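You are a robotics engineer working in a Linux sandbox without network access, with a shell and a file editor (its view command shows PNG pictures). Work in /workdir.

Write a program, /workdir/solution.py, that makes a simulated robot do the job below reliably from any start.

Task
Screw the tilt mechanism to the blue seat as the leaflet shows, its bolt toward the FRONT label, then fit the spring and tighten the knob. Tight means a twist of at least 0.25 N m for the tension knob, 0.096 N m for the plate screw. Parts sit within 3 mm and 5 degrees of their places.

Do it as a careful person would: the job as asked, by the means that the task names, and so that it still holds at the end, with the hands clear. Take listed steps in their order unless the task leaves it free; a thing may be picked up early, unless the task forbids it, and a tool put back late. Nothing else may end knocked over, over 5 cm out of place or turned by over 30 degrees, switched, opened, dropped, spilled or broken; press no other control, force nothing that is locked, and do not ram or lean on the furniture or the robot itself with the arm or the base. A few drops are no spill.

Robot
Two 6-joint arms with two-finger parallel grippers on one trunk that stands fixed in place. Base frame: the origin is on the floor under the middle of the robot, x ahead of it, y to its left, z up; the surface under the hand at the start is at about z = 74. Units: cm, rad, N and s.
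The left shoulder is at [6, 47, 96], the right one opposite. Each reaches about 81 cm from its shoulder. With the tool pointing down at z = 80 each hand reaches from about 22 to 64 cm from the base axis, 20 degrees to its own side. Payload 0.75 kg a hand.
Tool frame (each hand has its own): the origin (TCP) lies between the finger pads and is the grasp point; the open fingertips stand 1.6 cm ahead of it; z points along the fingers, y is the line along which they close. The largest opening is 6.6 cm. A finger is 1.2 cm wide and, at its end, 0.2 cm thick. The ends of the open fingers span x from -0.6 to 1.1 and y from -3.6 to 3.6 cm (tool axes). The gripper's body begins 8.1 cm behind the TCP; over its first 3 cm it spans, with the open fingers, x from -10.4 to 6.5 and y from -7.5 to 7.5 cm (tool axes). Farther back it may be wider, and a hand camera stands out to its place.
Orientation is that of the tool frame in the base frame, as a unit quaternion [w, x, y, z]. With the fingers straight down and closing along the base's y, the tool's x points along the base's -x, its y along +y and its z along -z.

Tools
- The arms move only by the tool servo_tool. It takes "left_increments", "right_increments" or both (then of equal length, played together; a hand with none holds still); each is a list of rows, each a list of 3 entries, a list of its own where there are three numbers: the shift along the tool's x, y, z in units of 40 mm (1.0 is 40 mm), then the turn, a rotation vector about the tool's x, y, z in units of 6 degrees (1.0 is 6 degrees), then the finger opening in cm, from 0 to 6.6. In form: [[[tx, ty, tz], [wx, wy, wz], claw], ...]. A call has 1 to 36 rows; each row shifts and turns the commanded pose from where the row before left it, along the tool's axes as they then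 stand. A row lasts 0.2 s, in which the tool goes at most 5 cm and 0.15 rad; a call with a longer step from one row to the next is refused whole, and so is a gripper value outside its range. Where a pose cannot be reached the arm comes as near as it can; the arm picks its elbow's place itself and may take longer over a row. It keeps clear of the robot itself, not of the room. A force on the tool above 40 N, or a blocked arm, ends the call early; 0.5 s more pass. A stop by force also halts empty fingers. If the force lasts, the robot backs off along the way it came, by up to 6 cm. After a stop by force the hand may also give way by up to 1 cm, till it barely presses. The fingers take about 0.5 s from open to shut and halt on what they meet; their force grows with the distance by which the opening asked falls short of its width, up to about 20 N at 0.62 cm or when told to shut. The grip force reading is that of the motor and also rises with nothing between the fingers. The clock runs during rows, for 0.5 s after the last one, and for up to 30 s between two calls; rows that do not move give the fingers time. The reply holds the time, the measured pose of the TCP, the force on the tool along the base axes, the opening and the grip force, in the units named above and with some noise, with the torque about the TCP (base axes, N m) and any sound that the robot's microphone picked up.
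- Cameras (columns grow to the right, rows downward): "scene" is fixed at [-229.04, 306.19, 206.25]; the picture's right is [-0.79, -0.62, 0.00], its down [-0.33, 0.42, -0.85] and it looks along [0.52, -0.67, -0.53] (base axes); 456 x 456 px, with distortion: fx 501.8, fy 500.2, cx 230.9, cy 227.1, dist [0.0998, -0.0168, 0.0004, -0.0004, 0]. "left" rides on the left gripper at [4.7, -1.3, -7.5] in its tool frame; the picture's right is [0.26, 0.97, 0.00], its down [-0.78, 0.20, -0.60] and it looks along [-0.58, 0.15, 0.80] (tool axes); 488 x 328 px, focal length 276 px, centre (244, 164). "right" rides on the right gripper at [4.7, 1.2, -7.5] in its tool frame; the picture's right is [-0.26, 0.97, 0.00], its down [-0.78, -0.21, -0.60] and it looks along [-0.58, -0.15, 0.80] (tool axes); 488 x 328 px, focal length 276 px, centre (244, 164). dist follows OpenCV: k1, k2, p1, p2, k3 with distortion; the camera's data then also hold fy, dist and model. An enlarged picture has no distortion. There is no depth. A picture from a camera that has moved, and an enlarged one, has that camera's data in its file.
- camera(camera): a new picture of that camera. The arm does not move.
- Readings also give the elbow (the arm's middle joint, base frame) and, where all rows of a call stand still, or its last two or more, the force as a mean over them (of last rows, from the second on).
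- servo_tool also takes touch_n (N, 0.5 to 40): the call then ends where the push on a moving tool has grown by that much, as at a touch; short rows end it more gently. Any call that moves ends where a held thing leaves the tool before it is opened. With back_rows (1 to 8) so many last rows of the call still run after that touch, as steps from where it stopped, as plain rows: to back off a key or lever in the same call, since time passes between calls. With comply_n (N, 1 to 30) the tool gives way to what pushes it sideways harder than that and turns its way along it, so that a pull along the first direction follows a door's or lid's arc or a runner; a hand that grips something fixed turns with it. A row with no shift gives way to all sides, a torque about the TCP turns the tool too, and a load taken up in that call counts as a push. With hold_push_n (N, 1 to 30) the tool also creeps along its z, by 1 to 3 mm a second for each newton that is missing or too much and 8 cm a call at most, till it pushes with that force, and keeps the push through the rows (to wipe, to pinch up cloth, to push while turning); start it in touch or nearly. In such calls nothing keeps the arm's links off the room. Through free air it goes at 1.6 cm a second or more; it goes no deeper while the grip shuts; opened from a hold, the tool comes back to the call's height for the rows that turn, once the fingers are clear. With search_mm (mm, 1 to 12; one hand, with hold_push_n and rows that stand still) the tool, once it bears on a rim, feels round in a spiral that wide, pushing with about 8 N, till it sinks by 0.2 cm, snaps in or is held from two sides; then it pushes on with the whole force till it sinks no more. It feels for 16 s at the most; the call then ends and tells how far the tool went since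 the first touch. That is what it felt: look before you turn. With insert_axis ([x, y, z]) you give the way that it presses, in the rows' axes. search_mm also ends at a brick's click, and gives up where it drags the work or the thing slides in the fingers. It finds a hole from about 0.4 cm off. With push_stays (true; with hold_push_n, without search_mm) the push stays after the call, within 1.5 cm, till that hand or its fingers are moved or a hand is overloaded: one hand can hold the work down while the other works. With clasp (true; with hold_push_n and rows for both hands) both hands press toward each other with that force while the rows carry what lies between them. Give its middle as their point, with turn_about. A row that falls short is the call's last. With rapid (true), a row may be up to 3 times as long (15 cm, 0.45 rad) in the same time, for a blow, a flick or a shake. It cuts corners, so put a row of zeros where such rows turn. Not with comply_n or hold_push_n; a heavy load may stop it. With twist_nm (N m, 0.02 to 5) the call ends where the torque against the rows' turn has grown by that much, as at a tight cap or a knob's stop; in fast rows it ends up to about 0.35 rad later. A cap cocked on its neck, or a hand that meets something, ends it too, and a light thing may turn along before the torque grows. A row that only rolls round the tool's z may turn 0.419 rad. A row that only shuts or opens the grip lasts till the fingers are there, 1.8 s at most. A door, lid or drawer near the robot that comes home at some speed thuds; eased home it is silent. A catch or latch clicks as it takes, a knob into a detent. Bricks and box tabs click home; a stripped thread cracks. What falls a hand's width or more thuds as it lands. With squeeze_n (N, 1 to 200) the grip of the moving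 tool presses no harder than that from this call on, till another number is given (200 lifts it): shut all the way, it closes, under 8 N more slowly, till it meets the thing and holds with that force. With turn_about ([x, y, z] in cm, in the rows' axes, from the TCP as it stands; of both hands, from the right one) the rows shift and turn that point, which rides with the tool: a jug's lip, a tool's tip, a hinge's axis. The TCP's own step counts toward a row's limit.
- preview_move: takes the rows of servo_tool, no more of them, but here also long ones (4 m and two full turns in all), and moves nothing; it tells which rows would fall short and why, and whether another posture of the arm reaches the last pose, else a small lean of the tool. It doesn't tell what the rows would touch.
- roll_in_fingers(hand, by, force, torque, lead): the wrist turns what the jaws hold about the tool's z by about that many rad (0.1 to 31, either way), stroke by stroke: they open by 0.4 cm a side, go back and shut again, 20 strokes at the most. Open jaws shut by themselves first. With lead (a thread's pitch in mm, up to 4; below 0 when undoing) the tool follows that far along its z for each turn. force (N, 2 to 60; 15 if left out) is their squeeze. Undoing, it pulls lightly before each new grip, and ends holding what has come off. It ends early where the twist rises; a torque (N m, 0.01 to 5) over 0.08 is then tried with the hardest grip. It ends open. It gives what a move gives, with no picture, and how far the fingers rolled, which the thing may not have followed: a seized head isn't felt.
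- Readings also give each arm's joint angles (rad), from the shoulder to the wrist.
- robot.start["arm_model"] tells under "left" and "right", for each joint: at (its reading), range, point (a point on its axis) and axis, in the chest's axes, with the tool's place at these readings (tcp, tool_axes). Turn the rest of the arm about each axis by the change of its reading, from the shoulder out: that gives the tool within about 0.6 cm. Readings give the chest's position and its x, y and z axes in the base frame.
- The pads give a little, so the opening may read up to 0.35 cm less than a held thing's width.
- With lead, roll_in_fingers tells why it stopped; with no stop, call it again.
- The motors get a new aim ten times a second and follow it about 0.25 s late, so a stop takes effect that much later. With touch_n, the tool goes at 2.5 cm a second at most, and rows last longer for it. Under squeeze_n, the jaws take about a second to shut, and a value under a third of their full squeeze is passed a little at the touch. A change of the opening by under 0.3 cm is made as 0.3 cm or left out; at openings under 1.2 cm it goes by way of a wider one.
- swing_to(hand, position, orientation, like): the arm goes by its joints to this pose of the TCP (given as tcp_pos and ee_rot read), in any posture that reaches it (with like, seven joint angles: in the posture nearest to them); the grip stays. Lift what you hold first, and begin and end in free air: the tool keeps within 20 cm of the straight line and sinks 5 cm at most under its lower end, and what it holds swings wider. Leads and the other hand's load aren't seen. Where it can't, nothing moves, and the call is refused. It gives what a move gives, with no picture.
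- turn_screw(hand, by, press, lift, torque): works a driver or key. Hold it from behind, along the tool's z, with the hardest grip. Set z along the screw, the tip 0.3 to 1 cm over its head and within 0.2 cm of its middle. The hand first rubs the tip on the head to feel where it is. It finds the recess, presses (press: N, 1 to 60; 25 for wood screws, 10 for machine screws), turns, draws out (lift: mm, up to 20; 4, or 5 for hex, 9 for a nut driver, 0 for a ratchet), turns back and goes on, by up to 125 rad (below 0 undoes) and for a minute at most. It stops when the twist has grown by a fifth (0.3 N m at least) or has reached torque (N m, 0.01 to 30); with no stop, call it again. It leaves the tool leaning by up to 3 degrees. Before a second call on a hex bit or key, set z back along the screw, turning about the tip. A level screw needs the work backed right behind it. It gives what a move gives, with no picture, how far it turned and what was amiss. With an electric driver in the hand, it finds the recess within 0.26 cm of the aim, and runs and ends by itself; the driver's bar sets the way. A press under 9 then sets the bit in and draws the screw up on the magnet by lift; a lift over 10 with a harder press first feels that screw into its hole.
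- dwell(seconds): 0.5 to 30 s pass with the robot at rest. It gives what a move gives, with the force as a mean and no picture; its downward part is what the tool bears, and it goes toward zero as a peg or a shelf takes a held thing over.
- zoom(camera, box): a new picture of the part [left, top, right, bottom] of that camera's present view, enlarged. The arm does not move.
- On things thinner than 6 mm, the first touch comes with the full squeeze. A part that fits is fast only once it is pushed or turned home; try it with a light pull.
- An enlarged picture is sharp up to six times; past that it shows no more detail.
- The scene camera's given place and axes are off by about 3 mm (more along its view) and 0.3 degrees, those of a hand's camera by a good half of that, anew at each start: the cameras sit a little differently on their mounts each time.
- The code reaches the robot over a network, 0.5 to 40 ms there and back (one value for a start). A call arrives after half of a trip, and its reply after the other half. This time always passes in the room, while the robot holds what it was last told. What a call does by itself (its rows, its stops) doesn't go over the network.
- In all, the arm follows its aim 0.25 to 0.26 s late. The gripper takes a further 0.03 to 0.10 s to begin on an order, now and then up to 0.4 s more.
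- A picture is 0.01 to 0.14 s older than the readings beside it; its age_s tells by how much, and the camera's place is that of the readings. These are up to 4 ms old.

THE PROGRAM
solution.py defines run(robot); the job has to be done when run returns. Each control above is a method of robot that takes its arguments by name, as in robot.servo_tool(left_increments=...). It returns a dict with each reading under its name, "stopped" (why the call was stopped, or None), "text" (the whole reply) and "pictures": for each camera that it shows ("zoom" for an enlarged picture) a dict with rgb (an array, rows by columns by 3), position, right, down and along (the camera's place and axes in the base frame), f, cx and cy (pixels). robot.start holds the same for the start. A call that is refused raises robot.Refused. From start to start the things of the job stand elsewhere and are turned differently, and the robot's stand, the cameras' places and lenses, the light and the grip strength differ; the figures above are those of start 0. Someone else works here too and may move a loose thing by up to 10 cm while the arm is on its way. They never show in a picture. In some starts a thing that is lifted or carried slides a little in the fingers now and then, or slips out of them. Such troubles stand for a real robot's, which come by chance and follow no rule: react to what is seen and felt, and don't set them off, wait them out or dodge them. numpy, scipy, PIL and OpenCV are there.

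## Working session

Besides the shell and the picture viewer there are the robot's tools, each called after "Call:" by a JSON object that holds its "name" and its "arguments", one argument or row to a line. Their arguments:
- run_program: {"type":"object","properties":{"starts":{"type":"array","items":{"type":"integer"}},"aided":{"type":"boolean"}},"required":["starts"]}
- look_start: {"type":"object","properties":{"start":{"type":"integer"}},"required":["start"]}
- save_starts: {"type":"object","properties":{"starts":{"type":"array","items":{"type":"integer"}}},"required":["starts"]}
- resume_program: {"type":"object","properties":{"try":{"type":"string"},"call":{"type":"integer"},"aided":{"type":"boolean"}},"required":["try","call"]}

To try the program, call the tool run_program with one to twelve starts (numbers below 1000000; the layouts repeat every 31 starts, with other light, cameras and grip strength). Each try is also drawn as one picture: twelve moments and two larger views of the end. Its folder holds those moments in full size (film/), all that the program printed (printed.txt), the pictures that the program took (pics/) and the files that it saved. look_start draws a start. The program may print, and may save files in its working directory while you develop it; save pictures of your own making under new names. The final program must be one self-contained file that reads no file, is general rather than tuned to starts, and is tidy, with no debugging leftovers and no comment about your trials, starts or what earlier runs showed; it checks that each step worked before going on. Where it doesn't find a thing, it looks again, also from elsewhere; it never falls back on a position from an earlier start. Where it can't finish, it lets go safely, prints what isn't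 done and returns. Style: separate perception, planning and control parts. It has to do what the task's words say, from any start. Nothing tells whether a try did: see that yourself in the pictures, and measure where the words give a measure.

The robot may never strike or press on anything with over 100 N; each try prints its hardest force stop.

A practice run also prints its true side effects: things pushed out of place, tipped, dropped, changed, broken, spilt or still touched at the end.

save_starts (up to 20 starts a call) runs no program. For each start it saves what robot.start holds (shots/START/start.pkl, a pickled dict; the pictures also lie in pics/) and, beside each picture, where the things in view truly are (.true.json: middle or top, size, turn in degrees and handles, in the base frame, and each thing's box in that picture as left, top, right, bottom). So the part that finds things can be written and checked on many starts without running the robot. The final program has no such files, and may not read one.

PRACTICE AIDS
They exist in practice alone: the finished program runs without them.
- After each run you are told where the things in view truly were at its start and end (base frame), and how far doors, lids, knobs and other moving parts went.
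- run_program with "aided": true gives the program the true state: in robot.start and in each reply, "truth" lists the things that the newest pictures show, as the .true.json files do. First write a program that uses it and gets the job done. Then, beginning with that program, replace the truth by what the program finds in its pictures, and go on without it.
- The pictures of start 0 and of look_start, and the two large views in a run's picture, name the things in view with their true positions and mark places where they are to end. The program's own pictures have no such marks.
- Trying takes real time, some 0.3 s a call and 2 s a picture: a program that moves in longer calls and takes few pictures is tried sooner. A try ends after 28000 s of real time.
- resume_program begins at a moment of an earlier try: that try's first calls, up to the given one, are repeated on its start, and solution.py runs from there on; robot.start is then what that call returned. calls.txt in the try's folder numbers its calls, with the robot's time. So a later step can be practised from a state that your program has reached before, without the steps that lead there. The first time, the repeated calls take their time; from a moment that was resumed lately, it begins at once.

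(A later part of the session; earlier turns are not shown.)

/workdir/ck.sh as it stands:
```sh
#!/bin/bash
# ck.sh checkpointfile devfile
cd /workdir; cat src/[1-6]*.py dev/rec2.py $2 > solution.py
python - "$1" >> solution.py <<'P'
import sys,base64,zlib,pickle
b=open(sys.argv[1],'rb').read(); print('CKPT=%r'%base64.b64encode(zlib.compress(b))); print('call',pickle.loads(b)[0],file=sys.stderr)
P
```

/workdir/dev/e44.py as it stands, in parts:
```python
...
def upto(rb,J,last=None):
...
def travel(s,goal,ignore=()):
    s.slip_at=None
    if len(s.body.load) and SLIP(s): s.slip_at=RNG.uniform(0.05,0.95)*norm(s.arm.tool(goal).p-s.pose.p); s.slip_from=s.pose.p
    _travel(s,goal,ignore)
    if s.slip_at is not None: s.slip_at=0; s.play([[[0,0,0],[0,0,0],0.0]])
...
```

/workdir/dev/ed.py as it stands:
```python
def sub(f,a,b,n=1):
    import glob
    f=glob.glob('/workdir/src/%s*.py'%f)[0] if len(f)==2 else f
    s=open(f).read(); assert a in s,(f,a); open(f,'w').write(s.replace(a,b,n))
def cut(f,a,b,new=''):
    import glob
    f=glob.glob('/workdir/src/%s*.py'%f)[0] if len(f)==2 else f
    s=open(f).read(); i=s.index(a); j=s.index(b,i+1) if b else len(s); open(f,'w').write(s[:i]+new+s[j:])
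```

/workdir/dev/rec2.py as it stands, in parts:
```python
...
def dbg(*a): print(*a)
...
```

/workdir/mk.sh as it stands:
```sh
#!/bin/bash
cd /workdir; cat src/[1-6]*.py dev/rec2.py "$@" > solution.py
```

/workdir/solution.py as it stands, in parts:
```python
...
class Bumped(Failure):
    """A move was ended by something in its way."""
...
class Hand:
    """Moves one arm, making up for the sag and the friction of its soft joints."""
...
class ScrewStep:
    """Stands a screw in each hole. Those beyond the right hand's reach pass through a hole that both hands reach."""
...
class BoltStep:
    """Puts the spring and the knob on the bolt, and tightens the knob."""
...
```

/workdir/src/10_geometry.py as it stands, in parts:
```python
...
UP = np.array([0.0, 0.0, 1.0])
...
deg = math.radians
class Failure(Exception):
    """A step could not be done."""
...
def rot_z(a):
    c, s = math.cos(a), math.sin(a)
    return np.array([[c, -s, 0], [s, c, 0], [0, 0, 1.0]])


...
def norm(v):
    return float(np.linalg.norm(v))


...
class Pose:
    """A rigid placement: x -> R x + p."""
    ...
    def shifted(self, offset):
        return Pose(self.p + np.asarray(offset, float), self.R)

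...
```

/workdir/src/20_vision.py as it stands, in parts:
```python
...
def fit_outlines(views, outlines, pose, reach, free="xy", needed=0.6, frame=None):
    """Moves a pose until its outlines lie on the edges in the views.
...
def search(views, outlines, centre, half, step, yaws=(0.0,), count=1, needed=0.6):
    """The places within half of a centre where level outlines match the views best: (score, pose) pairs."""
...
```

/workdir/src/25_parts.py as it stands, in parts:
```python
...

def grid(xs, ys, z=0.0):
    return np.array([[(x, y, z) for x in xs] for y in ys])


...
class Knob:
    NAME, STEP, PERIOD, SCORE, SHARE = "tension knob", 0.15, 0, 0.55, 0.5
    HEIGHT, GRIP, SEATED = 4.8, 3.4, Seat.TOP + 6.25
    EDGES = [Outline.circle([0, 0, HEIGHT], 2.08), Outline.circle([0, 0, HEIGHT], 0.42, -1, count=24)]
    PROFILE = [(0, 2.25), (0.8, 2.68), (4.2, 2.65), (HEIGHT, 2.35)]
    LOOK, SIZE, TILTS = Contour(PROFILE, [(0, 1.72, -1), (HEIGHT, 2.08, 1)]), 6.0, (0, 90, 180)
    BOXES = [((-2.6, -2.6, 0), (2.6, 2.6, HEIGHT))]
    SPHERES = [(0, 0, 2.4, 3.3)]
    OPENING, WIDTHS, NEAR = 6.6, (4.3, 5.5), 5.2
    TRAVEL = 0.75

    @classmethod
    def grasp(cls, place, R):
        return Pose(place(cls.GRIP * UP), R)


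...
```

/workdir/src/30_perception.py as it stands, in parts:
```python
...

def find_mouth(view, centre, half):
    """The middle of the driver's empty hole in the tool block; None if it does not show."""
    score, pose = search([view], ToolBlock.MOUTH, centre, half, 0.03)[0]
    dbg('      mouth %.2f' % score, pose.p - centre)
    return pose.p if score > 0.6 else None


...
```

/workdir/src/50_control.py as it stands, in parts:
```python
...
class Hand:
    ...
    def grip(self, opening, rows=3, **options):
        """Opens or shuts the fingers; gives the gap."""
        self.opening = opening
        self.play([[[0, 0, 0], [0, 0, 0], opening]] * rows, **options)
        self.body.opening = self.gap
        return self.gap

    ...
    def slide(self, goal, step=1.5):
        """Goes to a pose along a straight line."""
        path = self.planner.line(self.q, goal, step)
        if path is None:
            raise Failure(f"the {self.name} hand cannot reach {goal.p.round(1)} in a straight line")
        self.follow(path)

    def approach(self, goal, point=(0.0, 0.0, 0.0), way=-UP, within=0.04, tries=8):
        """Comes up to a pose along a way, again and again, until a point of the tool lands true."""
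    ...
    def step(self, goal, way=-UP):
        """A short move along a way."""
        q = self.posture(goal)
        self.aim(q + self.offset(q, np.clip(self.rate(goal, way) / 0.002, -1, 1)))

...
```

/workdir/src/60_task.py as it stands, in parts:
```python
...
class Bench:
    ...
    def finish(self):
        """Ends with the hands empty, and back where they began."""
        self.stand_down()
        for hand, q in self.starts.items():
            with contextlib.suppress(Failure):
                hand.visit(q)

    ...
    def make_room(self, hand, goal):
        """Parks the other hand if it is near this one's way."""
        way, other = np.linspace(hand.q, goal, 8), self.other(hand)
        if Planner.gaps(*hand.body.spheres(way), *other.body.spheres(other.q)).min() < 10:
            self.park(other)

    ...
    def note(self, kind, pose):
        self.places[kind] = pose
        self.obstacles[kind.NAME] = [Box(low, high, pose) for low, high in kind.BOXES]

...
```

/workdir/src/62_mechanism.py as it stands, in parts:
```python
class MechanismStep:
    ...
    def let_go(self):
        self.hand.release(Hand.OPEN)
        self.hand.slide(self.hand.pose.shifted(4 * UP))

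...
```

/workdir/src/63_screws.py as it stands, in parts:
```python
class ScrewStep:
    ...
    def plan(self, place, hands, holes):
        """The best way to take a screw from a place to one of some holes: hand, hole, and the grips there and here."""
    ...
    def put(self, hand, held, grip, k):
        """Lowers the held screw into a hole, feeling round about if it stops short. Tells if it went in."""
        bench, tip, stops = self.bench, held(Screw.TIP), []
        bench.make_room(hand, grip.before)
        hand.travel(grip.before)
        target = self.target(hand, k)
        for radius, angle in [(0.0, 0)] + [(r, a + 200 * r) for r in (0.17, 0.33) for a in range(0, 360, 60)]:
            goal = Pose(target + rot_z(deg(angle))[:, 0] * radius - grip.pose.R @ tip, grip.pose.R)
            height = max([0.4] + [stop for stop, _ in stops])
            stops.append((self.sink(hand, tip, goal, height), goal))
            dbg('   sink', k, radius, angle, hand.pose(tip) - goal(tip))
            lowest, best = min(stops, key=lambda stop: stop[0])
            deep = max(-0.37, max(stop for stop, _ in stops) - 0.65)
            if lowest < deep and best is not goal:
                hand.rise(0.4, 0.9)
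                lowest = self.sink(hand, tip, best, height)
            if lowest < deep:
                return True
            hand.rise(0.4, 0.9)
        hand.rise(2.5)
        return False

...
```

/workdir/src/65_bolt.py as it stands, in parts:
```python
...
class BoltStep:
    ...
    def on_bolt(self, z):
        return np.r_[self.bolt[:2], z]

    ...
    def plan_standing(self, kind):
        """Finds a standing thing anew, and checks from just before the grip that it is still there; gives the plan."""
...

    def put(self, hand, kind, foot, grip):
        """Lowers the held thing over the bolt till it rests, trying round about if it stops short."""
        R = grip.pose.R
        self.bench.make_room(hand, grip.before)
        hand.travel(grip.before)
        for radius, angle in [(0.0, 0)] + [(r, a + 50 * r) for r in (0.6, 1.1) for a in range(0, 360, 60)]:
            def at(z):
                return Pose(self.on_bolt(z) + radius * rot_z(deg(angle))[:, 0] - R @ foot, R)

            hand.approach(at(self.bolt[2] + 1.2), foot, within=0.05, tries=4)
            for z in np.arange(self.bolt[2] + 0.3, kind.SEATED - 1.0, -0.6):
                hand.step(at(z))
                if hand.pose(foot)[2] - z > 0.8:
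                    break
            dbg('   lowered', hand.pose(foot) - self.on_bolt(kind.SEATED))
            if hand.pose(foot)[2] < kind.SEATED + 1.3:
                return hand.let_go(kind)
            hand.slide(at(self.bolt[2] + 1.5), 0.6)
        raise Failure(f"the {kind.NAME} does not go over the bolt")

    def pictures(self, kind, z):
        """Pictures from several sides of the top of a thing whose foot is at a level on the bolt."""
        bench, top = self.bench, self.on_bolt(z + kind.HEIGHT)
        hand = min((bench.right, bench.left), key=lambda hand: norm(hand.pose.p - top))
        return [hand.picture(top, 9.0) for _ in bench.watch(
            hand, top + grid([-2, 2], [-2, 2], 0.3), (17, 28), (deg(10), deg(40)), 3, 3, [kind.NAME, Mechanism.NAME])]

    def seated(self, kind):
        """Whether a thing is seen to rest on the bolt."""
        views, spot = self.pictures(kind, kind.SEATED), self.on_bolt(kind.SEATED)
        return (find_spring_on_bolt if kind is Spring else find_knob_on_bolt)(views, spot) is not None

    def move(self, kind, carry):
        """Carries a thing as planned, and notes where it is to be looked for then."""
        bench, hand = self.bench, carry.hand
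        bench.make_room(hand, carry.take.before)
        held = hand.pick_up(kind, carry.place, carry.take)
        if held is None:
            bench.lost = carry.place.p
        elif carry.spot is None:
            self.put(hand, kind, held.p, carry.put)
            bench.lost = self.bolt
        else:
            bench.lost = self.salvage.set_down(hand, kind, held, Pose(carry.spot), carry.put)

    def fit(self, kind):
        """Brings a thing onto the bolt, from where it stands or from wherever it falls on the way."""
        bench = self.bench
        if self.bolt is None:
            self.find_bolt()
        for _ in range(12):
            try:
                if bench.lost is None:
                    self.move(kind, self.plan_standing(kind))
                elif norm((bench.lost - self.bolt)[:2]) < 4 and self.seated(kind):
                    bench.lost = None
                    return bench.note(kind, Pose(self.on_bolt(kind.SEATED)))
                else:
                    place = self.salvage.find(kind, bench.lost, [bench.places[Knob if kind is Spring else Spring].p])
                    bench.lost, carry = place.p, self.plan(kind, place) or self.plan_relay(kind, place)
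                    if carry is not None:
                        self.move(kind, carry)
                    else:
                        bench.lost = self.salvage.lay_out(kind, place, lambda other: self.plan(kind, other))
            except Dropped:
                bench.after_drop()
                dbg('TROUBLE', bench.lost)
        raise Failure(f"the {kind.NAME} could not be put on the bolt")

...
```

```bash
cd /workdir && cat > /tmp/p.py <<'E'
exec(open('dev/ed.py').read())
sub('25','''def grid(''','''def round_about(middle, *radii):
    """A point, then six points on a level circle round it for each radius."""
    return [middle] + [middle + radius * rot_z(deg(60 * k + 30 * ring))[:, 0]
                       for ring, radius in enumerate(radii, 1) for k in range(6)]


def grid(''')
cut('65','''    def put(self, hand, kind, foot, grip):''','''    def pictures(''','''    def lower(self, hand, kind, foot, R, spots, within):
        """Lowers the held thing at spot after spot, until it comes within some height of its level; gives that spot."""
        for spot in spots:
            def at(z):
                return Pose(np.r_[spot[:2], z] - R @ foot, R)

            if hand.pose(foot)[2] < self.bolt[2] + 0.6:
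                hand.slide(hand.pose.shifted((self.bolt[2] + 1.5 - hand.pose(foot)[2]) * UP), 0.6)
            hand.approach(at(self.bolt[2] + 1.2), foot, within=0.05, tries=4)
            for z in np.arange(kind.SEATED + 0.1, self.bolt[2] + 0.5, 0.6)[::-1]:
                hand.step(at(z))
                if hand.pose(foot)[2] - z > 0.8:
                    break
            dbg('   lowered', spot - self.bolt, hand.pose(foot) - self.on_bolt(kind.SEATED))
            if hand.pose(foot)[2] < kind.SEATED + within:
                return spot
        return None

    def put(self, hand, kind, foot, grip):
        """Puts the held thing over the bolt, feeling round about if it stops on the bolt's end."""
        self.bench.make_room(hand, grip.before)
        hand.travel(grip.before)
        spot = self.lower(hand, kind, foot, grip.pose.R, round_about(self.bolt, 0.6, 1.1), 1.3)
        if spot is None:
            raise Failure(f"the {kind.NAME} does not go over the bolt")
        if hand.pose(foot)[2] > kind.SEATED + 0.55:
            self.lower(hand, kind, foot, grip.pose.R, round_about(spot, 0.18)[::-1], 0.55)
        hand.let_go(kind)

''')
sub('65','''        for _ in range(12):
            try:
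                if bench.lost is None:
                    self.move(kind, self.plan_standing(kind))
                elif norm((bench.lost - self.bolt)[:2]) < 4 and self.seated(kind):
                    bench.lost = None
                    return bench.note(kind, Pose(self.on_bolt(kind.SEATED)))
                else:
''','''        for _ in range(12):
            near = bench.lost is not None and norm((bench.lost - self.bolt)[:2]) < 4
            try:
                if bench.lost is None:
                    self.move(kind, self.plan_standing(kind))
                elif near and self.seated(kind):
                    bench.lost = None
                    return bench.note(kind, Pose(self.on_bolt(kind.SEATED)))
                elif near and kind is Knob and (carry := self.plan_perched()):
                    self.move(kind, carry)
                else:
''')
sub('65','''    def move(self, kind, carry):''','''    def plan_perched(self):
        """The way to take the knob anew if it is seen perched on the bolt's end, else None."""
        z = Knob.SEATED + Knob.PERCH
        place = find_perched_knob(self.pictures(Knob, z), self.on_bolt(z))
        return place and self.plan(Knob, place)

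    def move(self, kind, carry):''')
sub('25','''    TRAVEL = 0.75
''','''    TRAVEL, PERCH = 0.75, 0.8   # how far its thread draws it down, and how high it rests on the bolt's end
''')
sub('30','''def find_mouth(''','''def find_perched_knob(views, spot):
    """If the knob leans near a spot: the upright pose that has the same place to grip it. Else None."""
    if len(views) < 2:
        return None
    score, pose = search(views, Knob.EDGES, spot, 2.0, Knob.STEP, needed=0.3)[0]
    for _ in range(3):
        pose, share = fit_outlines(views, Knob.EDGES, pose, 0.6, "xyzab", 0.3, Pose(pose(Knob.HEIGHT * UP)))
    dbg('      perched %.2f %.2f' % (score, share), pose.p - spot, pose.R[:, 2])
    return Pose(pose(Knob.GRIP * UP) - Knob.GRIP * UP) if share > 0.25 else None


def find_mouth(''')
sub('63','''        for radius, angle in [(0.0, 0)] + [(r, a + 200 * r) for r in (0.17, 0.33) for a in range(0, 360, 60)]:
            goal = Pose(target + rot_z(deg(angle))[:, 0] * radius - grip.pose.R @ tip, grip.pose.R)
''','''        for spot in round_about(target, 0.17, 0.33):
            goal = Pose(spot - grip.pose.R @ tip, grip.pose.R)
''')
sub('63',"dbg('   sink', k, radius, angle, ","dbg('   sink', k, spot - target, ")
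E
python /tmp/p.py; cat dev/e44.py - > dev/e52.py <<'E'
def body(rb,J):
    J.right.command=J.right.q; J.right.body.opening=J.right.gap; J.obstacles.pop(Knob.NAME,None); J.lost=J.B.bolt
    upto(rb,J); J.finish()
E
./ck.sh runs/109_start156/spring.ck dev/e52.py
```

```text
call 1220
```

Call:
{"name": "resume_program", "arguments": {
  "try": "runs/109_start156",
  "call": 1264
}}

```text
start 156: the program ran to its end; ended at 1989 s after 262 calls; force stops 0; side effects: none; picture: runs/110_start156/film.png
truly, at the start (base frame, cm): blue typist seat middle [60.9, 6.3, 76.9], turned -92.0 degrees; tilt mechanism middle [54.2, 43.3, 78.9], turned -78.0 degrees; tension spring middle [52.6, -24.7, 76.0], turned -123.0 degrees; tension knob middle [51.4, -33.5, 76.4], turned -80.0 degrees; plate screw middle [41.3, -18.5, 76.2], turned -80.0 degrees; plate screw middle [41.9, -21.9, 76.2], turned -80.0 degrees; plate screw middle [42.5, -25.4, 76.2], turned -80.0 degrees; plate screw middle [43.1, -28.8, 76.2], turned -80.0 degrees; screw block middle [42.2, -23.7, 75.0], turned -80.0 degrees; cross screwdriver middle [61.9, -27.0, 84.1], turned -79.0 degrees; electric cross screwdriver middle [63.4, -35.3, 89.9], turned -79.0 degrees; way bar (green end pushed in: it drives in; red: o middle [62.9, -35.3, 84.8], slid to 0.5 (shut -0.5, open 0.5); electric cross screwdriver shaft middle [63.4, -35.2, 79.5], turned to 0.0 degrees (shut 0.0, open 360.0); tool block middle [62.7, -31.1, 77.5], turned -79.0 degrees
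truly, at the end (base frame, cm): blue typist seat middle [61.7, 7.3, 76.9], turned -91.0 degrees; tilt mechanism middle [67.0, 7.2, 84.7], turned -91.0 degrees; tension spring middle [61.4, 1.9, 85.9], turned -35.0 degrees; tension knob middle [61.6, 1.9, 87.7], turned -2.0 degrees; screw block middle [42.1, -23.7, 75.0], turned -81.0 degrees; cross screwdriver middle [61.9, -27.0, 84.1], turned -79.0 degrees; electric cross screwdriver middle [63.7, -35.0, 89.9], turned -63.0 degrees; way bar (green end pushed in: it drives in; red: o middle [63.2, -35.3, 84.9], slid to 0.5 (shut -0.5, open 0.5); electric cross screwdriver shaft middle [63.5, -35.2, 79.5], turned to -11432.1 degrees (shut 0.0, open 360.0); tool block middle [62.7, -31.1, 77.5], turned -79.0 degrees
truly, parts that move: way bar (green end pushed in: it drives in; red: o slides from -5 (shut) to 5 (open) mm: 5 at the start, 5 to 5 on the way, 5 at the end; electric cross screwdriver shaft turns from 0 (shut) to 360 (open) degrees: 0 at the start, -11432.2 to 0 on the way, -11432.1 at the end
```

```bash
cd /workdir && grep -v 'part' runs/110_start156/o.txt | grep -v 'turned.* 0$' | cut -c1-170 | head -40
```

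```text
#1230       knob 0.44 [0.028 0.032 0.037]
#1231 checkpoint knob call 1231 t 1374.0 cpu 2
#1231 stroke right 13 [ 0.554  1.137  0.516  0.836  0.856 -0.976] [ 0.829  1.132  0.524 -0.716  0.85   1.06 ] [ 0.265  0.775 -0.574]
#1458 turned 2190 1
#1463 turned 2205 2
#1476       knob 0.64 [ 0.883  0.918 -0.027]
#1477 checkpoint tight call 1477 t 1981.9 cpu 6
#1482 real 828 s, 263 calls
```

```bash
cd /workdir && cat dev/e44.py - > dev/e53.py <<'E'
def body(rb,J):
    import builtins
    H=int(abs(rb.start['left_tcp_pos'][0]*100+rb.start['right_tcp_pos'][1]*100+rb.start['right_force'][0]*10)+0.5)
    mode=H%3; builtins.print('mode',mode); print('MODE',mode); R=np.random.default_rng(H); N={'knob':0,'stuck':0,'put':0,'skip':0}; nput=int(R.integers(1,4))
    bput,pick,rise,sput=BoltStep.put,Hand.pick_up,Hand.rise,ScrewStep.put
    def bput2(s,hand,kind,foot,grip):
        if kind is Knob and mode and not N['knob']:
            N['knob']=1; s.bench.make_room(hand,grip.before); hand.travel(grip.before)
            s.lower(hand,kind,foot,grip.pose.R,[s.bolt+0.55*rot_z(R.uniform(0,6.3))[:,0]],1.3); print('EMU perch'); return hand.let_go(kind)
        return bput(s,hand,kind,foot,grip)
    def pick2(s,kind,place,grip):
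        if mode==1 and kind is Screw and s.name=='left' and place.R[2,2]>0.99 and N['stuck']<2: N['stuck']+=1; N['skip']=1; print('EMU stuck')
        return pick(s,kind,place,grip)
    def rise2(s,*a,**k):
        if N['skip']: N['skip']=0; return
        return rise(s,*a,**k)
    def sput2(s,hand,held,grip,k):
        ok=sput(s,hand,held,grip,k); N['put']+=1
        if mode==2 and N['put']==nput:
            print('EMU drag',nput); hand.slide(hand.pose.shifted(np.array([0.3,3.0,0])*R.choice([-1,1])),0.5); raise Bumped('emulated')
        return ok
    BoltStep.put,Hand.pick_up,Hand.rise,ScrewStep.put=bput2,pick2,rise2,sput2
    upto(rb,J); J.finish()
E
./mk.sh dev/e53.py; python -c "import ast;ast.parse(open('solution.py').read())"
```

```text
(no output)
```

Call:
{"name": "run_program", "arguments": {
  "starts": [157,158,159,160,161,162,163,164,174,180,184,187]
}}

```text
start 157: the program ran to its end; ended at 2316 s after 2239 calls; force stops 0; side effects: none; picture: runs/111_start157/film.png
truly, at the start (base frame, cm): blue typist seat middle [52.2, 5.0, 76.9], turned 93.0 degrees; tilt mechanism middle [53.1, 44.4, 78.9], turned -20.0 degrees; tension spring middle [49.4, -20.3, 76.0], turned -72.0 degrees; tension knob middle [43.7, -30.5, 76.4], turned -48.0 degrees; plate screw middle [34.2, -21.6, 76.2], turned -93.0 degrees; plate screw middle [34.0, -25.1, 76.2], turned -93.0 degrees; plate screw middle [33.8, -28.6, 76.2], turned -93.0 degrees; plate screw middle [33.6, -32.1, 76.2], turned -93.0 degrees; screw block middle [33.9, -26.8, 75.0], turned -93.0 degrees; electric cross screwdriver middle [63.5, -34.6, 89.9], turned -89.0 degrees; cross screwdriver middle [63.4, -26.3, 84.1], turned -89.0 degrees; way bar (green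 end pushed in: it drives in; red: o middle [63.0, -34.7, 84.8], slid to 0.5 (shut -0.5, open 0.5); electric cross screwdriver shaft middle [63.6, -34.6, 79.5], turned to 0.0 degrees (shut 0.0, open 360.0); tool block middle [63.5, -30.4, 77.5], turned -89.0 degrees
truly, at the end (base frame, cm): blue typist seat middle [52.1, 5.0, 76.9], turned 93.0 degrees; tilt mechanism middle [46.8, 4.8, 84.7], turned 93.0 degrees; tension knob middle [52.9, 11.2, 88.7], turned 90.0 degrees; plate screw middle [45.1, -5.8, 79.5], turned -172.0 degrees; screw block middle [33.8, -26.8, 75.0], turned -94.0 degrees; electric cross screwdriver middle [63.7, -34.6, 89.9], turned -103.0 degrees; cross screwdriver middle [63.3, -26.3, 84.1], turned -89.0 degrees; way bar (green end pushed in: it drives in; red: o middle [63.2, -34.5, 84.9], slid to 0.5 (shut -0.5, open 0.5); electric cross screwdriver shaft middle [63.6, -34.6, 79.5], turned to -9117.5 degrees (shut 0.0, open 360.0); tool block middle [63.5, -30.4, 77.5], turned -89.0 degrees
truly, parts that move: way bar (green end pushed in: it drives in; red: o slides from -5 (shut) to 5 (open) mm: 5 at the start, 5 to 5 on the way, 5 at the end; electric cross screwdriver shaft turns from 0 (shut) to 360 (open) degrees: 0 at the start, -9117.5 to 0 on the way, -9117.5 at the end
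mode 1
knob Failure('the tension knob that fell was not found')
knob Failure('the tension knob that fell was not found')
knob Failure('the tension knob that fell was not found')

start 158: the program ran to its end; ended at 2089 s after 2047 calls; force stops 0; side effects: none; picture: runs/111_start158/film.png
truly, at the start (base frame, cm): blue typist seat middle [56.9, 4.7, 76.9], turned -90.0 degrees; tilt mechanism middle [55.3, 44.5, 78.9], turned 8.0 degrees; tension knob middle [61.0, -26.9, 76.4], turned -73.0 degrees; plate screw middle [44.1, -23.4, 76.2], turned -88.0 degrees; plate screw middle [44.3, -26.9, 76.2], turned -88.0 degrees; plate screw middle [44.4, -30.4, 76.2], turned -88.0 degrees; plate screw middle [44.5, -33.9, 76.2], turned -88.0 degrees; screw block middle [44.3, -28.6, 75.0], turned -88.0 degrees; electric cross screwdriver middle [74.5, -33.5, 89.9], turned -72.0 degrees; cross screwdriver middle [71.9, -25.5, 84.1], turned -72.0 degrees; way bar (green end pushed in: it drives in; red: o middle [74.0, -33.6, 84.8], slid to 0.5 (shut -0.5, open 0.5); electric cross screwdriver shaft middle [74.5, -33.4, 79.5], turned to 0.0 degrees (shut 0.0, open 360.0); tool block middle [73.2, -29.4, 77.5], turned -72.0 degrees
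truly, at the end (base frame, cm): blue typist seat middle [56.8, 4.8, 76.9], turned -90.0 degrees; tilt mechanism middle [62.1, 4.7, 84.7], turned -90.0 degrees; tension knob middle [57.5, -1.8, 88.6], turned -17.0 degrees; screw block middle [44.3, -28.4, 75.0], turned -89.0 degrees; electric cross screwdriver middle [74.8, -33.1, 89.9], turned -57.0 degrees; cross screwdriver middle [71.9, -25.3, 84.1], turned -70.0 degrees; way bar (green end pushed in: it drives in; red: o middle [74.4, -33.5, 84.8], slid to 0.5 (shut -0.5, open 0.5); electric cross screwdriver shaft middle [74.9, -33.3, 79.5], turned to -9171.2 degrees (shut 0.0, open 360.0); tool block middle [73.4, -29.4, 77.5], turned -70.0 degrees
truly, parts that move: way bar (green end pushed in: it drives in; red: o slides from -5 (shut) to 5 (open) mm: 5 at the start, 5 to 5 on the way, 5 at the end; electric cross screwdriver shaft turns from 0 (shut) to 360 (open) degrees: 0 at the start, -9171.3 to 0 on the way, -9171.2 at the end
mode 1
knob Failure('the tension knob that fell was not found')
knob Failure('the tension knob that fell was not found')
knob Failure('the tension knob that fell was not found')

start 159: the program ran to its end; ended at 1467 s after 1092 calls; force stops 0; side effects: none; picture: runs/111_start159/film.png
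truly, at the start (base frame, cm): blue typist seat middle [45.4, 1.0, 76.9], turned -89.0 degrees; tilt mechanism middle [43.5, 37.0, 78.9], turned -83.0 degrees; tension knob middle [39.0, -35.8, 76.4], turned -82.0 degrees; electric cross screwdriver middle [50.1, -34.8, 89.9], turned -127.0 degrees; way bar (green end pushed in: it drives in; red: o middle [49.7, -34.5, 84.8], slid to 0.5 (shut -0.5, open 0.5); tool block middle [52.7, -31.5, 77.5], turned -127.0 degrees; leaflet middle [76.6, 5.3, 87.3], turned -92.0 degrees
truly, at the end (base frame, cm): blue typist seat middle [45.4, 1.0, 76.9], turned -89.0 degrees; tilt mechanism middle [50.7, 1.1, 84.7], turned -89.0 degrees; tension knob middle [45.5, -4.5, 87.7], turned -58.0 degrees; plate screw middle [53.1, -9.4, 79.5], turned 50.0 degrees; electric cross screwdriver middle [50.1, -34.6, 89.9], turned -114.0 degrees; way bar (green end pushed in: it drives in; red: o middle [49.7, -34.5, 84.8], slid to 0.5 (shut -0.5, open 0.5); cross screwdriver middle [55.2, -28.2, 84.1], turned -127.0 degrees; electric cross screwdriver shaft middle [50.2, -34.8, 79.5], turned to -9340.6 degrees (shut 0.0, open 360.0); tool block middle [52.7, -31.5, 77.5], turned -127.0 degrees; leaflet middle [76.6, 5.3, 87.3], turned -92.0 degrees
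truly, parts that move: way bar (green end pushed in: it drives in; red: o slides from -5 (shut) to 5 (open) mm: 5 at the start, 5 to 5 on the way, 5 at the end; electric cross screwdriver shaft turns from 0 (shut) to 360 (open) degrees: 0 at the start, -9340.7 to 0 on the way, -9340.6 at the end
mode 0

start 160: the program ran to its end; ended at 1489 s after 1091 calls; force stops 0; side effects: none; picture: runs/111_start160/film.png
truly, at the start (base frame, cm): blue typist seat middle [46.4, 5.0, 76.9], turned -91.0 degrees; tilt mechanism middle [47.5, 38.5, 78.9], turned -96.0 degrees; tension spring middle [47.2, -16.9, 76.0], turned 78.0 degrees; tension knob middle [35.9, -35.6, 76.4], turned -99.0 degrees; electric cross screwdriver middle [56.6, -32.3, 89.9], turned -98.0 degrees; way bar (green end pushed in: it drives in; red: o middle [56.2, -32.2, 84.8], slid to 0.5 (shut -0.5, open 0.5); cross screwdriver middle [58.0, -24.0, 84.1], turned -98.0 degrees; screw block middle [28.9, -22.6, 75.0], turned -90.0 degrees; tool block middle [57.4, -28.1, 77.5], turned -98.0 degrees
truly, at the end (base frame, cm): blue typist seat middle [46.3, 4.9, 76.9], turned -91.0 degrees; tilt mechanism middle [51.7, 4.7, 84.7], turned -91.0 degrees; tension knob middle [46.3, -0.6, 87.7], turned -14.0 degrees; plate screw middle [38.6, -5.4, 79.5], turned -169.0 degrees; electric cross screwdriver middle [56.1, -32.9, 89.9], turned 117.0 degrees; cross screwdriver middle [56.8, -24.4, 84.1], turned -128.0 degrees; way bar (green end pushed in: it drives in; red: o middle [56.4, -32.8, 84.8], slid to 0.5 (shut -0.5, open 0.5); electric cross screwdriver shaft middle [55.8, -33.1, 79.5], turned to -11162.6 degrees (shut 0.0, open 360.0); screw block middle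 [28.8, -22.8, 75.0], turned -90.0 degrees; tool block middle [56.3, -28.9, 77.5], turned -97.0 degrees
truly, parts that move: way bar (green end pushed in: it drives in; red: o slides from -5 (shut) to 5 (open) mm: 5 at the start, 5 to 5 on the way, 5 at the end; electric cross screwdriver shaft turns from 0 (shut) to 360 (open) degrees: 0 at the start, -11162.6 to 0 on the way, -11162.6 at the end
mode 0

start 161: the program ran to its end; ended at 624 s after 548 calls; force stops 0; side effects: none; picture: runs/111_start161/film.png
truly, at the start (base frame, cm): blue typist seat middle [50.8, 4.8, 76.9], turned -89.0 degrees; tilt mechanism middle [52.9, 41.7, 78.9], turned -98.0 degrees; tension spring middle [50.5, -23.8, 76.0], turned -104.0 degrees; tension knob middle [47.9, -33.3, 76.4], turned -115.0 degrees; electric cross screwdriver middle [65.2, -31.0, 89.9], turned -61.0 degrees; cross screwdriver middle [61.3, -23.6, 84.1], turned -61.0 degrees; way bar (green end pushed in: it drives in; red: o middle [64.8, -31.2, 84.8], slid to 0.5 (shut -0.5, open 0.5); screw block middle [34.1, -24.3, 75.0], turned -91.0 degrees; electric cross screwdriver shaft middle [65.3, -31.0, 79.5], turned to 0.0 degrees (shut 0.0, open 360.0); tool block middle [63.3, -27.2, 77.5], turned -61.0 degrees
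truly, at the end (base frame, cm): blue typist seat middle [51.6, 6.2, 76.9], turned -90.0 degrees; tilt mechanism middle [56.8, 6.2, 84.7], turned -91.0 degrees; tension spring middle [50.5, -23.8, 76.0], turned -104.0 degrees; tension knob middle [47.9, -33.3, 76.4], turned -115.0 degrees; plate screw middle [44.0, -4.2, 80.1], turned -81.0 degrees; plate screw middle [59.1, 16.7, 80.1], turned -54.0 degrees; electric cross screwdriver middle [65.2, -31.0, 89.9], turned -61.0 degrees; cross screwdriver middle [61.3, -23.6, 84.1], turned -61.0 degrees; way bar (green end pushed in: it drives in; red: o middle [64.8, -31.2, 84.8], slid to 0.5 (shut -0.5, open 0.5); screw block middle [33.9, -24.4, 75.0], turned -92.0 degrees; electric cross screwdriver shaft middle [65.3, -31.0, 79.5], turned to 0.0 degrees (shut 0.0, open 360.0); tool block middle [63.3, -27.2, 77.5], turned -61.0 degrees
truly, parts that move: way bar (green end pushed in: it drives in; red: o slides from -5 (shut) to 5 (open) mm: 5 at the start, 5 to 5 on the way, 5 at the end; electric cross screwdriver shaft turns from 0 (shut) to 360 (open) degrees: 0 at the start, 0 to 0 on the way, 0 at the end
mode 2
screws Bumped('emulated')
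screws Failure("the mechanism's holes and the inserts are not seen")
screws Failure("the mechanism's holes and the inserts are not seen")

start 162: the program ran to its end; ended at 1438 s after 1076 calls; force stops 0; side effects: none; picture: runs/111_start162/film.png
truly, at the start (base frame, cm): blue typist seat middle [50.7, 5.0, 76.9], turned -94.0 degrees; tilt mechanism middle [47.8, 43.4, 78.9], turned -103.0 degrees; tension spring middle [47.3, -17.9, 76.0], turned 22.0 degrees; tension knob middle [43.3, -28.9, 76.4], turned -97.0 degrees; plate screw middle [33.3, -18.6, 76.2], turned -107.0 degrees; plate screw middle [32.3, -21.9, 76.2], turned -107.0 degrees; plate screw middle [31.3, -25.3, 76.2], turned -107.0 degrees; plate screw middle [30.3, -28.6, 76.2], turned -107.0 degrees; screw block middle [31.8, -23.6, 75.0], turned -107.0 degrees; electric cross screwdriver middle [57.8, -32.0, 89.9], turned -103.0 degrees; cross screwdriver middle [59.8, -23.9, 84.1], turned -103.0 degrees; way bar (green end pushed in: it drives in; red: o middle [57.4, -31.9, 84.8], slid to 0.5 (shut -0.5, open 0.5)
truly, at the end (base frame, cm): blue typist seat middle [50.6, 5.0, 76.9], turned -94.0 degrees; tilt mechanism middle [55.8, 4.5, 84.7], turned -94.0 degrees; tension knob middle [50.1, -0.6, 87.7], turned 28.0 degrees; plate screw middle [57.3, -6.0, 79.5], turned 37.0 degrees; screw block middle [31.7, -23.9, 75.0], turned -107.0 degrees; electric cross screwdriver middle [57.9, -31.9, 89.9], turned -102.0 degrees; cross screwdriver middle [59.8, -23.9, 84.1], turned -103.0 degrees; way bar (green end pushed in: it drives in; red: o middle [57.4, -31.8, 84.8], slid to 0.5 (shut -0.5, open 0.5); electric cross screwdriver shaft middle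 [57.9, -32.0, 79.5], turned to -9114.6 degrees (shut 0.0, open 360.0)
truly, parts that move: way bar (green end pushed in: it drives in; red: o slides from -5 (shut) to 5 (open) mm: 5 at the start, 5 to 5 on the way, 5 at the end; electric cross screwdriver shaft turns from 0 (shut) to 360 (open) degrees: 0 at the start, -9114.6 to 0 on the way, -9114.6 at the end
mode 0

start 163: the program ran to its end; ended at 1826 s after 1940 calls; force stops 0; side effects: ty screw4 on the floor; picture: runs/111_start163/film.png
truly, at the start (base frame, cm): blue typist seat middle [41.3, -1.5, 76.9], turned -93.0 degrees; tilt mechanism middle [46.1, 38.1, 78.9], turned -72.0 degrees; tension spring middle [37.7, -23.9, 76.0], turned -92.0 degrees; tension knob middle [37.1, -34.1, 76.4], turned 41.0 degrees; electric cross screwdriver middle [46.6, -41.3, 89.9], turned -93.0 degrees; cross screwdriver middle [47.0, -32.9, 84.1], turned -93.0 degrees; way bar (green end pushed in: it drives in; red: o middle [46.1, -41.2, 84.8], slid to 0.5 (shut -0.5, open 0.5); tool block middle [46.9, -37.0, 77.5], turned -93.0 degrees; screw block middle [26.6, -33.6, 75.0], turned -78.0 degrees; leaflet middle [77.0, 3.8, 87.3], turned -94.0 degrees
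truly, at the end (base frame, cm): blue typist seat middle [41.3, -1.5, 76.9], turned -93.0 degrees; tilt mechanism middle [46.6, -1.9, 84.7], turned -93.0 degrees; tension spring middle [37.7, -23.9, 76.0], turned -92.0 degrees; tension knob middle [37.1, -34.1, 76.4], turned 41.0 degrees; electric cross screwdriver middle [46.6, -41.3, 89.9], turned -93.0 degrees; cross screwdriver middle [47.0, -32.9, 84.1], turned -93.0 degrees; way bar (green end pushed in: it drives in; red: o middle [46.1, -41.2, 84.8], slid to 0.5 (shut -0.5, open 0.5); tool block middle [46.9, -37.0, 77.5], turned -93.0 degrees; screw block middle [26.5, -33.6, 75.0], turned -79.0 degrees; leaflet middle [77.0, 3.8, 87.3], turned -94.0 degrees
truly, parts that move: way bar (green end pushed in: it drives in; red: o slides from -5 (shut) to 5 (open) mm: 5 at the start, 5 to 5 on the way, 5 at the end; electric cross screwdriver shaft turns from 0 (shut) to 360 (open) degrees: 0 at the start, 0 to 0 on the way, 0 at the end
mode 0
screws Failure('the screw that fell was not found')
screws Failure('the screw that fell was not found')
screws Failure('the screw that fell was not found')

start 164: the program ran to its end; ended at 2044 s after 1937 calls; force stops 0; side effects: none; picture: runs/111_start164/film.png
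truly, at the start (base frame, cm): blue typist seat middle [49.0, 4.3, 76.9], turned -95.0 degrees; tilt mechanism middle [42.6, 39.8, 78.9], turned -93.0 degrees; tension spring middle [40.1, -22.6, 76.0], turned -92.0 degrees; tension knob middle [42.0, -35.6, 76.4], turned -94.0 degrees; plate screw middle [30.2, -32.2, 76.2], turned -88.0 degrees; electric cross screwdriver middle [52.8, -34.0, 89.9], turned -103.0 degrees; way bar (green end pushed in: it drives in; red: o middle [52.3, -33.9, 84.8], slid to 0.5 (shut -0.5, open 0.5); cross screwdriver middle [54.7, -25.9, 84.1], turned -103.0 degrees; screw block middle [29.9, -27.0, 75.0], turned -88.0 degrees; tool block middle [53.8, -29.9, 77.5], turned -103.0 degrees
truly, at the end (base frame, cm): blue typist seat middle [49.0, 4.2, 76.9], turned -95.0 degrees; tilt mechanism middle [54.4, 3.7, 84.7], turned -95.0 degrees; tension spring middle [48.5, -1.3, 85.9], turned 28.0 degrees; tension knob middle [62.1, -5.5, 82.2], turned 46.0 degrees; plate screw middle [40.7, -5.6, 79.5], turned -167.0 degrees; plate screw middle [57.4, 14.1, 79.5], turned -142.0 degrees; electric cross screwdriver middle [53.1, -33.9, 89.9], turned -109.0 degrees; way bar (green end pushed in: it drives in; red: o middle [52.6, -33.8, 84.9], slid to 0.5 (shut -0.5, open 0.5); cross screwdriver middle [54.8, -25.9, 84.1], turned -103.0 degrees; screw block middle [30.0, -27.0, 75.0], turned -88.0 degrees; electric cross screwdriver shaft middle [53.0, -34.0, 79.5], turned to -9099.1 degrees (shut 0.0, open 360.0); tool block middle [53.9, -29.9, 77.5], turned -103.0 degrees
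truly, parts that move: way bar (green end pushed in: it drives in; red: o slides from -5 (shut) to 5 (open) mm: 5 at the start, 5 to 5 on the way, 5 at the end; electric cross screwdriver shaft turns from 0 (shut) to 360 (open) degrees: 0 at the start, -9099.1 to 0 on the way, -9099.1 at the end
mode 1
knob Failure('the tension knob that fell was not found')
knob Failure('the tension knob that fell was not found')
knob Failure('the tension knob does not go over the bolt')

start 174: the program ran to its end; ended at 2936 s after 2663 calls; force stops 1, the hardest at 40 N; side effects: none; picture: runs/111_start174/film.png
truly, at the start (base frame, cm): blue typist seat middle [57.7, 4.3, 76.9], turned -85.0 degrees; tilt mechanism middle [64.0, 40.2, 78.9], turned -82.0 degrees; tension spring middle [50.5, -25.8, 76.0], turned -64.0 degrees; tension knob middle [60.6, -25.3, 76.4], turned -128.0 degrees; plate screw middle [42.7, -26.6, 76.2], turned -83.0 degrees; plate screw middle [43.1, -30.1, 76.2], turned -83.0 degrees; plate screw middle [43.6, -33.5, 76.2], turned -83.0 degrees; plate screw middle [44.1, -37.0, 76.2], turned -83.0 degrees; screw block middle [43.4, -31.8, 75.0], turned -83.0 degrees
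truly, at the end (base frame, cm): blue typist seat middle [57.8, 4.5, 76.9], turned -85.0 degrees; tilt mechanism middle [63.1, 5.0, 84.7], turned -84.0 degrees; tension knob middle [58.4, -1.0, 87.7], turned 84.0 degrees; plate screw middle [66.2, -5.3, 79.5], turned 113.0 degrees; screw block middle [43.1, -31.9, 75.0], turned -83.0 degrees
truly, parts that move: way bar (green end pushed in: it drives in; red: o slides from -5 (shut) to 5 (open) mm: 5 at the start, 5 to 5 on the way, 5 at the end; electric cross screwdriver shaft turns from 0 (shut) to 360 (open) degrees: 0 at the start, -10433.9 to 0 on the way, -10433.9 at the end
mode 2
screws Bumped('emulated')
screws Failure('the screw that fell was not found')
knob Failure('the tension knob that fell was not found')

start 180: the program ran to its end; ended at 2277 s after 2226 calls; force stops 0; side effects: none; picture: runs/111_start180/film.png
truly, at the start (base frame, cm): blue typist seat middle [57.1, 0.2, 76.9], turned -90.0 degrees; tilt mechanism middle [57.8, 36.0, 78.9], turned -85.0 degrees; tension spring middle [34.3, -15.7, 76.0], turned -60.0 degrees; tension knob middle [48.7, -38.1, 76.4], turned 103.0 degrees; electric cross screwdriver middle [60.8, -38.0, 89.9], turned -105.0 degrees; way bar (green end pushed in: it drives in; red: o middle [60.3, -37.9, 84.8], slid to 0.5 (shut -0.5, open 0.5); cross screwdriver middle [63.1, -30.0, 84.1], turned -105.0 degrees; electric cross screwdriver shaft middle [60.8, -38.0, 79.5], turned to 0.0 degrees (shut 0.0, open 360.0); tool block middle [62.0, -33.9, 77.5], turned -105.0 degrees; screw block middle [35.4, -27.7, 75.0], turned -81.0 degrees
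truly, at the end (base frame, cm): blue typist seat middle [57.1, 0.2, 76.9], turned -90.0 degrees; tilt mechanism middle [62.3, 0.1, 84.7], turned -90.0 degrees; tension spring middle [57.0, -5.5, 85.9], turned 5.0 degrees; tension knob middle [58.2, -4.9, 88.6], turned -155.0 degrees; plate screw middle [64.5, 10.7, 79.5], turned -129.0 degrees; electric cross screwdriver middle [60.8, -37.8, 89.9], turned -110.0 degrees; way bar (green end pushed in: it drives in; red: o middle [60.4, -37.8, 84.8], slid to 0.5 (shut -0.5, open 0.5); cross screwdriver middle [63.1, -30.0, 84.1], turned -105.0 degrees; electric cross screwdriver shaft middle [60.8, -38.0, 79.5], turned to -16561.3 degrees (shut 0.0, open 360.0); tool block middle [62.0, -34.0, 77.5], turned -105.0 degrees; screw block middle [35.4, -27.8, 75.0], turned -80.0 degrees
truly, parts that move: way bar (green end pushed in: it drives in; red: o slides from -5 (shut) to 5 (open) mm: 5 at the start, 5 to 5 on the way, 5 at the end; electric cross screwdriver shaft turns from 0 (shut) to 360 (open) degrees: 0 at the start, -16561.4 to 0 on the way, -16561.3 at the end
mode 1
knob Failure('the tension knob that fell was not found')
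knob Failure('the tension knob that fell was not found')
knob Failure('the tension knob that fell was not found')

start 184: the program ran to its end; ended at 3821 s after 3379 calls; force stops 0; side effects: none; picture: runs/111_start184/film.png
truly, at the start (base frame, cm): blue typist seat middle [57.8, 6.2, 76.9], turned -89.0 degrees; tilt mechanism middle [62.6, 42.6, 78.9], turned -94.0 degrees; tension spring middle [48.7, -24.7, 76.0], turned -83.0 degrees; tension knob middle [55.4, -28.6, 76.4], turned 82.0 degrees; electric cross screwdriver middle [69.7, -29.7, 89.9], turned -112.0 degrees; screw block middle [40.1, -30.7, 75.0], turned -101.0 degrees; way bar (green end pushed in: it drives in; red: o middle [69.3, -29.5, 84.8], slid to 0.5 (shut -0.5, open 0.5); cross screwdriver middle [73.0, -22.0, 84.1], turned -112.0 degrees; electric cross screwdriver shaft middle [69.8, -29.7, 79.5], turned to 0.0 degrees (shut 0.0, open 360.0); tool block middle [71.4, -25.8, 77.5], turned -112.0 degrees
truly, at the end (base frame, cm): blue typist seat middle [57.7, 8.8, 76.9], turned -96.0 degrees; tilt mechanism middle [63.0, 8.4, 84.7], turned -95.0 degrees; tension knob middle [57.3, 3.4, 87.7], turned -178.0 degrees; plate screw middle [66.3, 18.5, 79.5], turned -163.0 degrees; electric cross screwdriver middle [69.8, -29.4, 89.9], turned -100.0 degrees; screw block middle [40.0, -30.9, 75.0], turned -101.0 degrees; way bar (green end pushed in: it drives in; red: o middle [69.3, -29.5, 84.8], slid to 0.5 (shut -0.5, open 0.5); cross screwdriver middle [73.0, -22.0, 84.1], turned -112.0 degrees; electric cross screwdriver shaft middle [69.9, -29.7, 79.5], turned to -14168.6 degrees (shut 0.0, open 360.0); tool block middle [71.5, -25.8,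 77.5], turned -112.0 degrees
truly, parts that move: way bar (green end pushed in: it drives in; red: o slides from -5 (shut) to 5 (open) mm: 5 at the start, 5 to 5 on the way, 5 at the end; electric cross screwdriver shaft turns from 0 (shut) to 360 (open) degrees: 0 at the start, -14168.6 to 0 on the way, -14168.6 at the end
mode 2
screws Bumped('emulated')
knob Failure('the tension knob that fell was not found')
knob Failure('the tension knob that fell was not found')

start 187: the program ran to its end; ended at 1278 s after 1206 calls; force stops 1, the hardest at 40 N; side effects: none; picture: runs/111_start187/film.png
truly, at the start (base frame, cm): blue typist seat middle [60.9, 6.3, 76.9], turned -92.0 degrees; tilt mechanism middle [54.2, 43.3, 78.9], turned -78.0 degrees; tension spring middle [52.6, -24.7, 76.0], turned -123.0 degrees; tension knob middle [51.4, -33.5, 76.4], turned -80.0 degrees; plate screw middle [41.3, -18.5, 76.2], turned -80.0 degrees; plate screw middle [41.9, -21.9, 76.2], turned -80.0 degrees; plate screw middle [42.5, -25.4, 76.2], turned -80.0 degrees; plate screw middle [43.1, -28.8, 76.2], turned -80.0 degrees; screw block middle [42.2, -23.7, 75.0], turned -80.0 degrees; cross screwdriver middle [61.9, -27.0, 84.1], turned -79.0 degrees; electric cross screwdriver middle [63.4, -35.3, 89.9], turned -79.0 degrees; way bar (green end pushed in: it drives in; red: o middle [62.9, -35.3, 84.8], slid to 0.5 (shut -0.5, open 0.5); tool block middle [62.7, -31.1, 77.5], turned -79.0 degrees; electric cross screwdriver shaft middle [63.4, -35.2, 79.5], turned to 0.0 degrees (shut 0.0, open 360.0)
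truly, at the end (base frame, cm): blue typist seat middle [61.1, 6.2, 76.9], turned -91.0 degrees; tilt mechanism middle [66.4, 6.2, 84.7], turned -91.0 degrees; tension spring middle [52.6, -24.7, 76.0], turned -123.0 degrees; tension knob middle [51.4, -33.5, 76.4], turned -80.0 degrees; plate screw middle [53.4, -4.2, 79.5], turned -150.0 degrees; plate screw middle [68.4, -4.4, 79.5], turned 134.0 degrees; plate screw middle [53.8, 16.8, 80.1], turned 107.0 degrees; plate screw middle [68.8, 16.6, 80.1], turned -163.0 degrees; screw block middle [42.1, -23.8, 75.0], turned -81.0 degrees; cross screwdriver middle [61.5, -26.8, 84.1], turned -79.0 degrees; electric cross screwdriver shaft middle [62.2, -29.6, 87.5], turned to -5020.3 degrees (shut 0.0, open 360.0); way bar (green end pushed in: it drives in; red: o middle [65.4, -28.2, 83.4], slid to 0.5 (shut -0.5, open 0.5); tool block middle [62.4, -31.0, 77.5], turned -79.0 degrees; electric cross screwdriver middle [69.0, -26.7, 80.1], turned 108.0 degrees
truly, parts that move: way bar (green end pushed in: it drives in; red: o slides from -5 (shut) to 5 (open) mm: 5 at the start, 5 to 5 on the way, 5 at the end; electric cross screwdriver shaft turns from 0 (shut) to 360 (open) degrees: 0 at the start, -5020.3 to 0 on the way, -5020.3 at the end
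mode 1
driver Bumped('left hand: stopped (left hand): the force on the tool passed its limit at 40 N (the readings are from after the stop); the commanded pose is now the measured one')
driver Failure('the electric screwdriver that fell was not found')
driver Failure('the tilt mechanism was not found')
```

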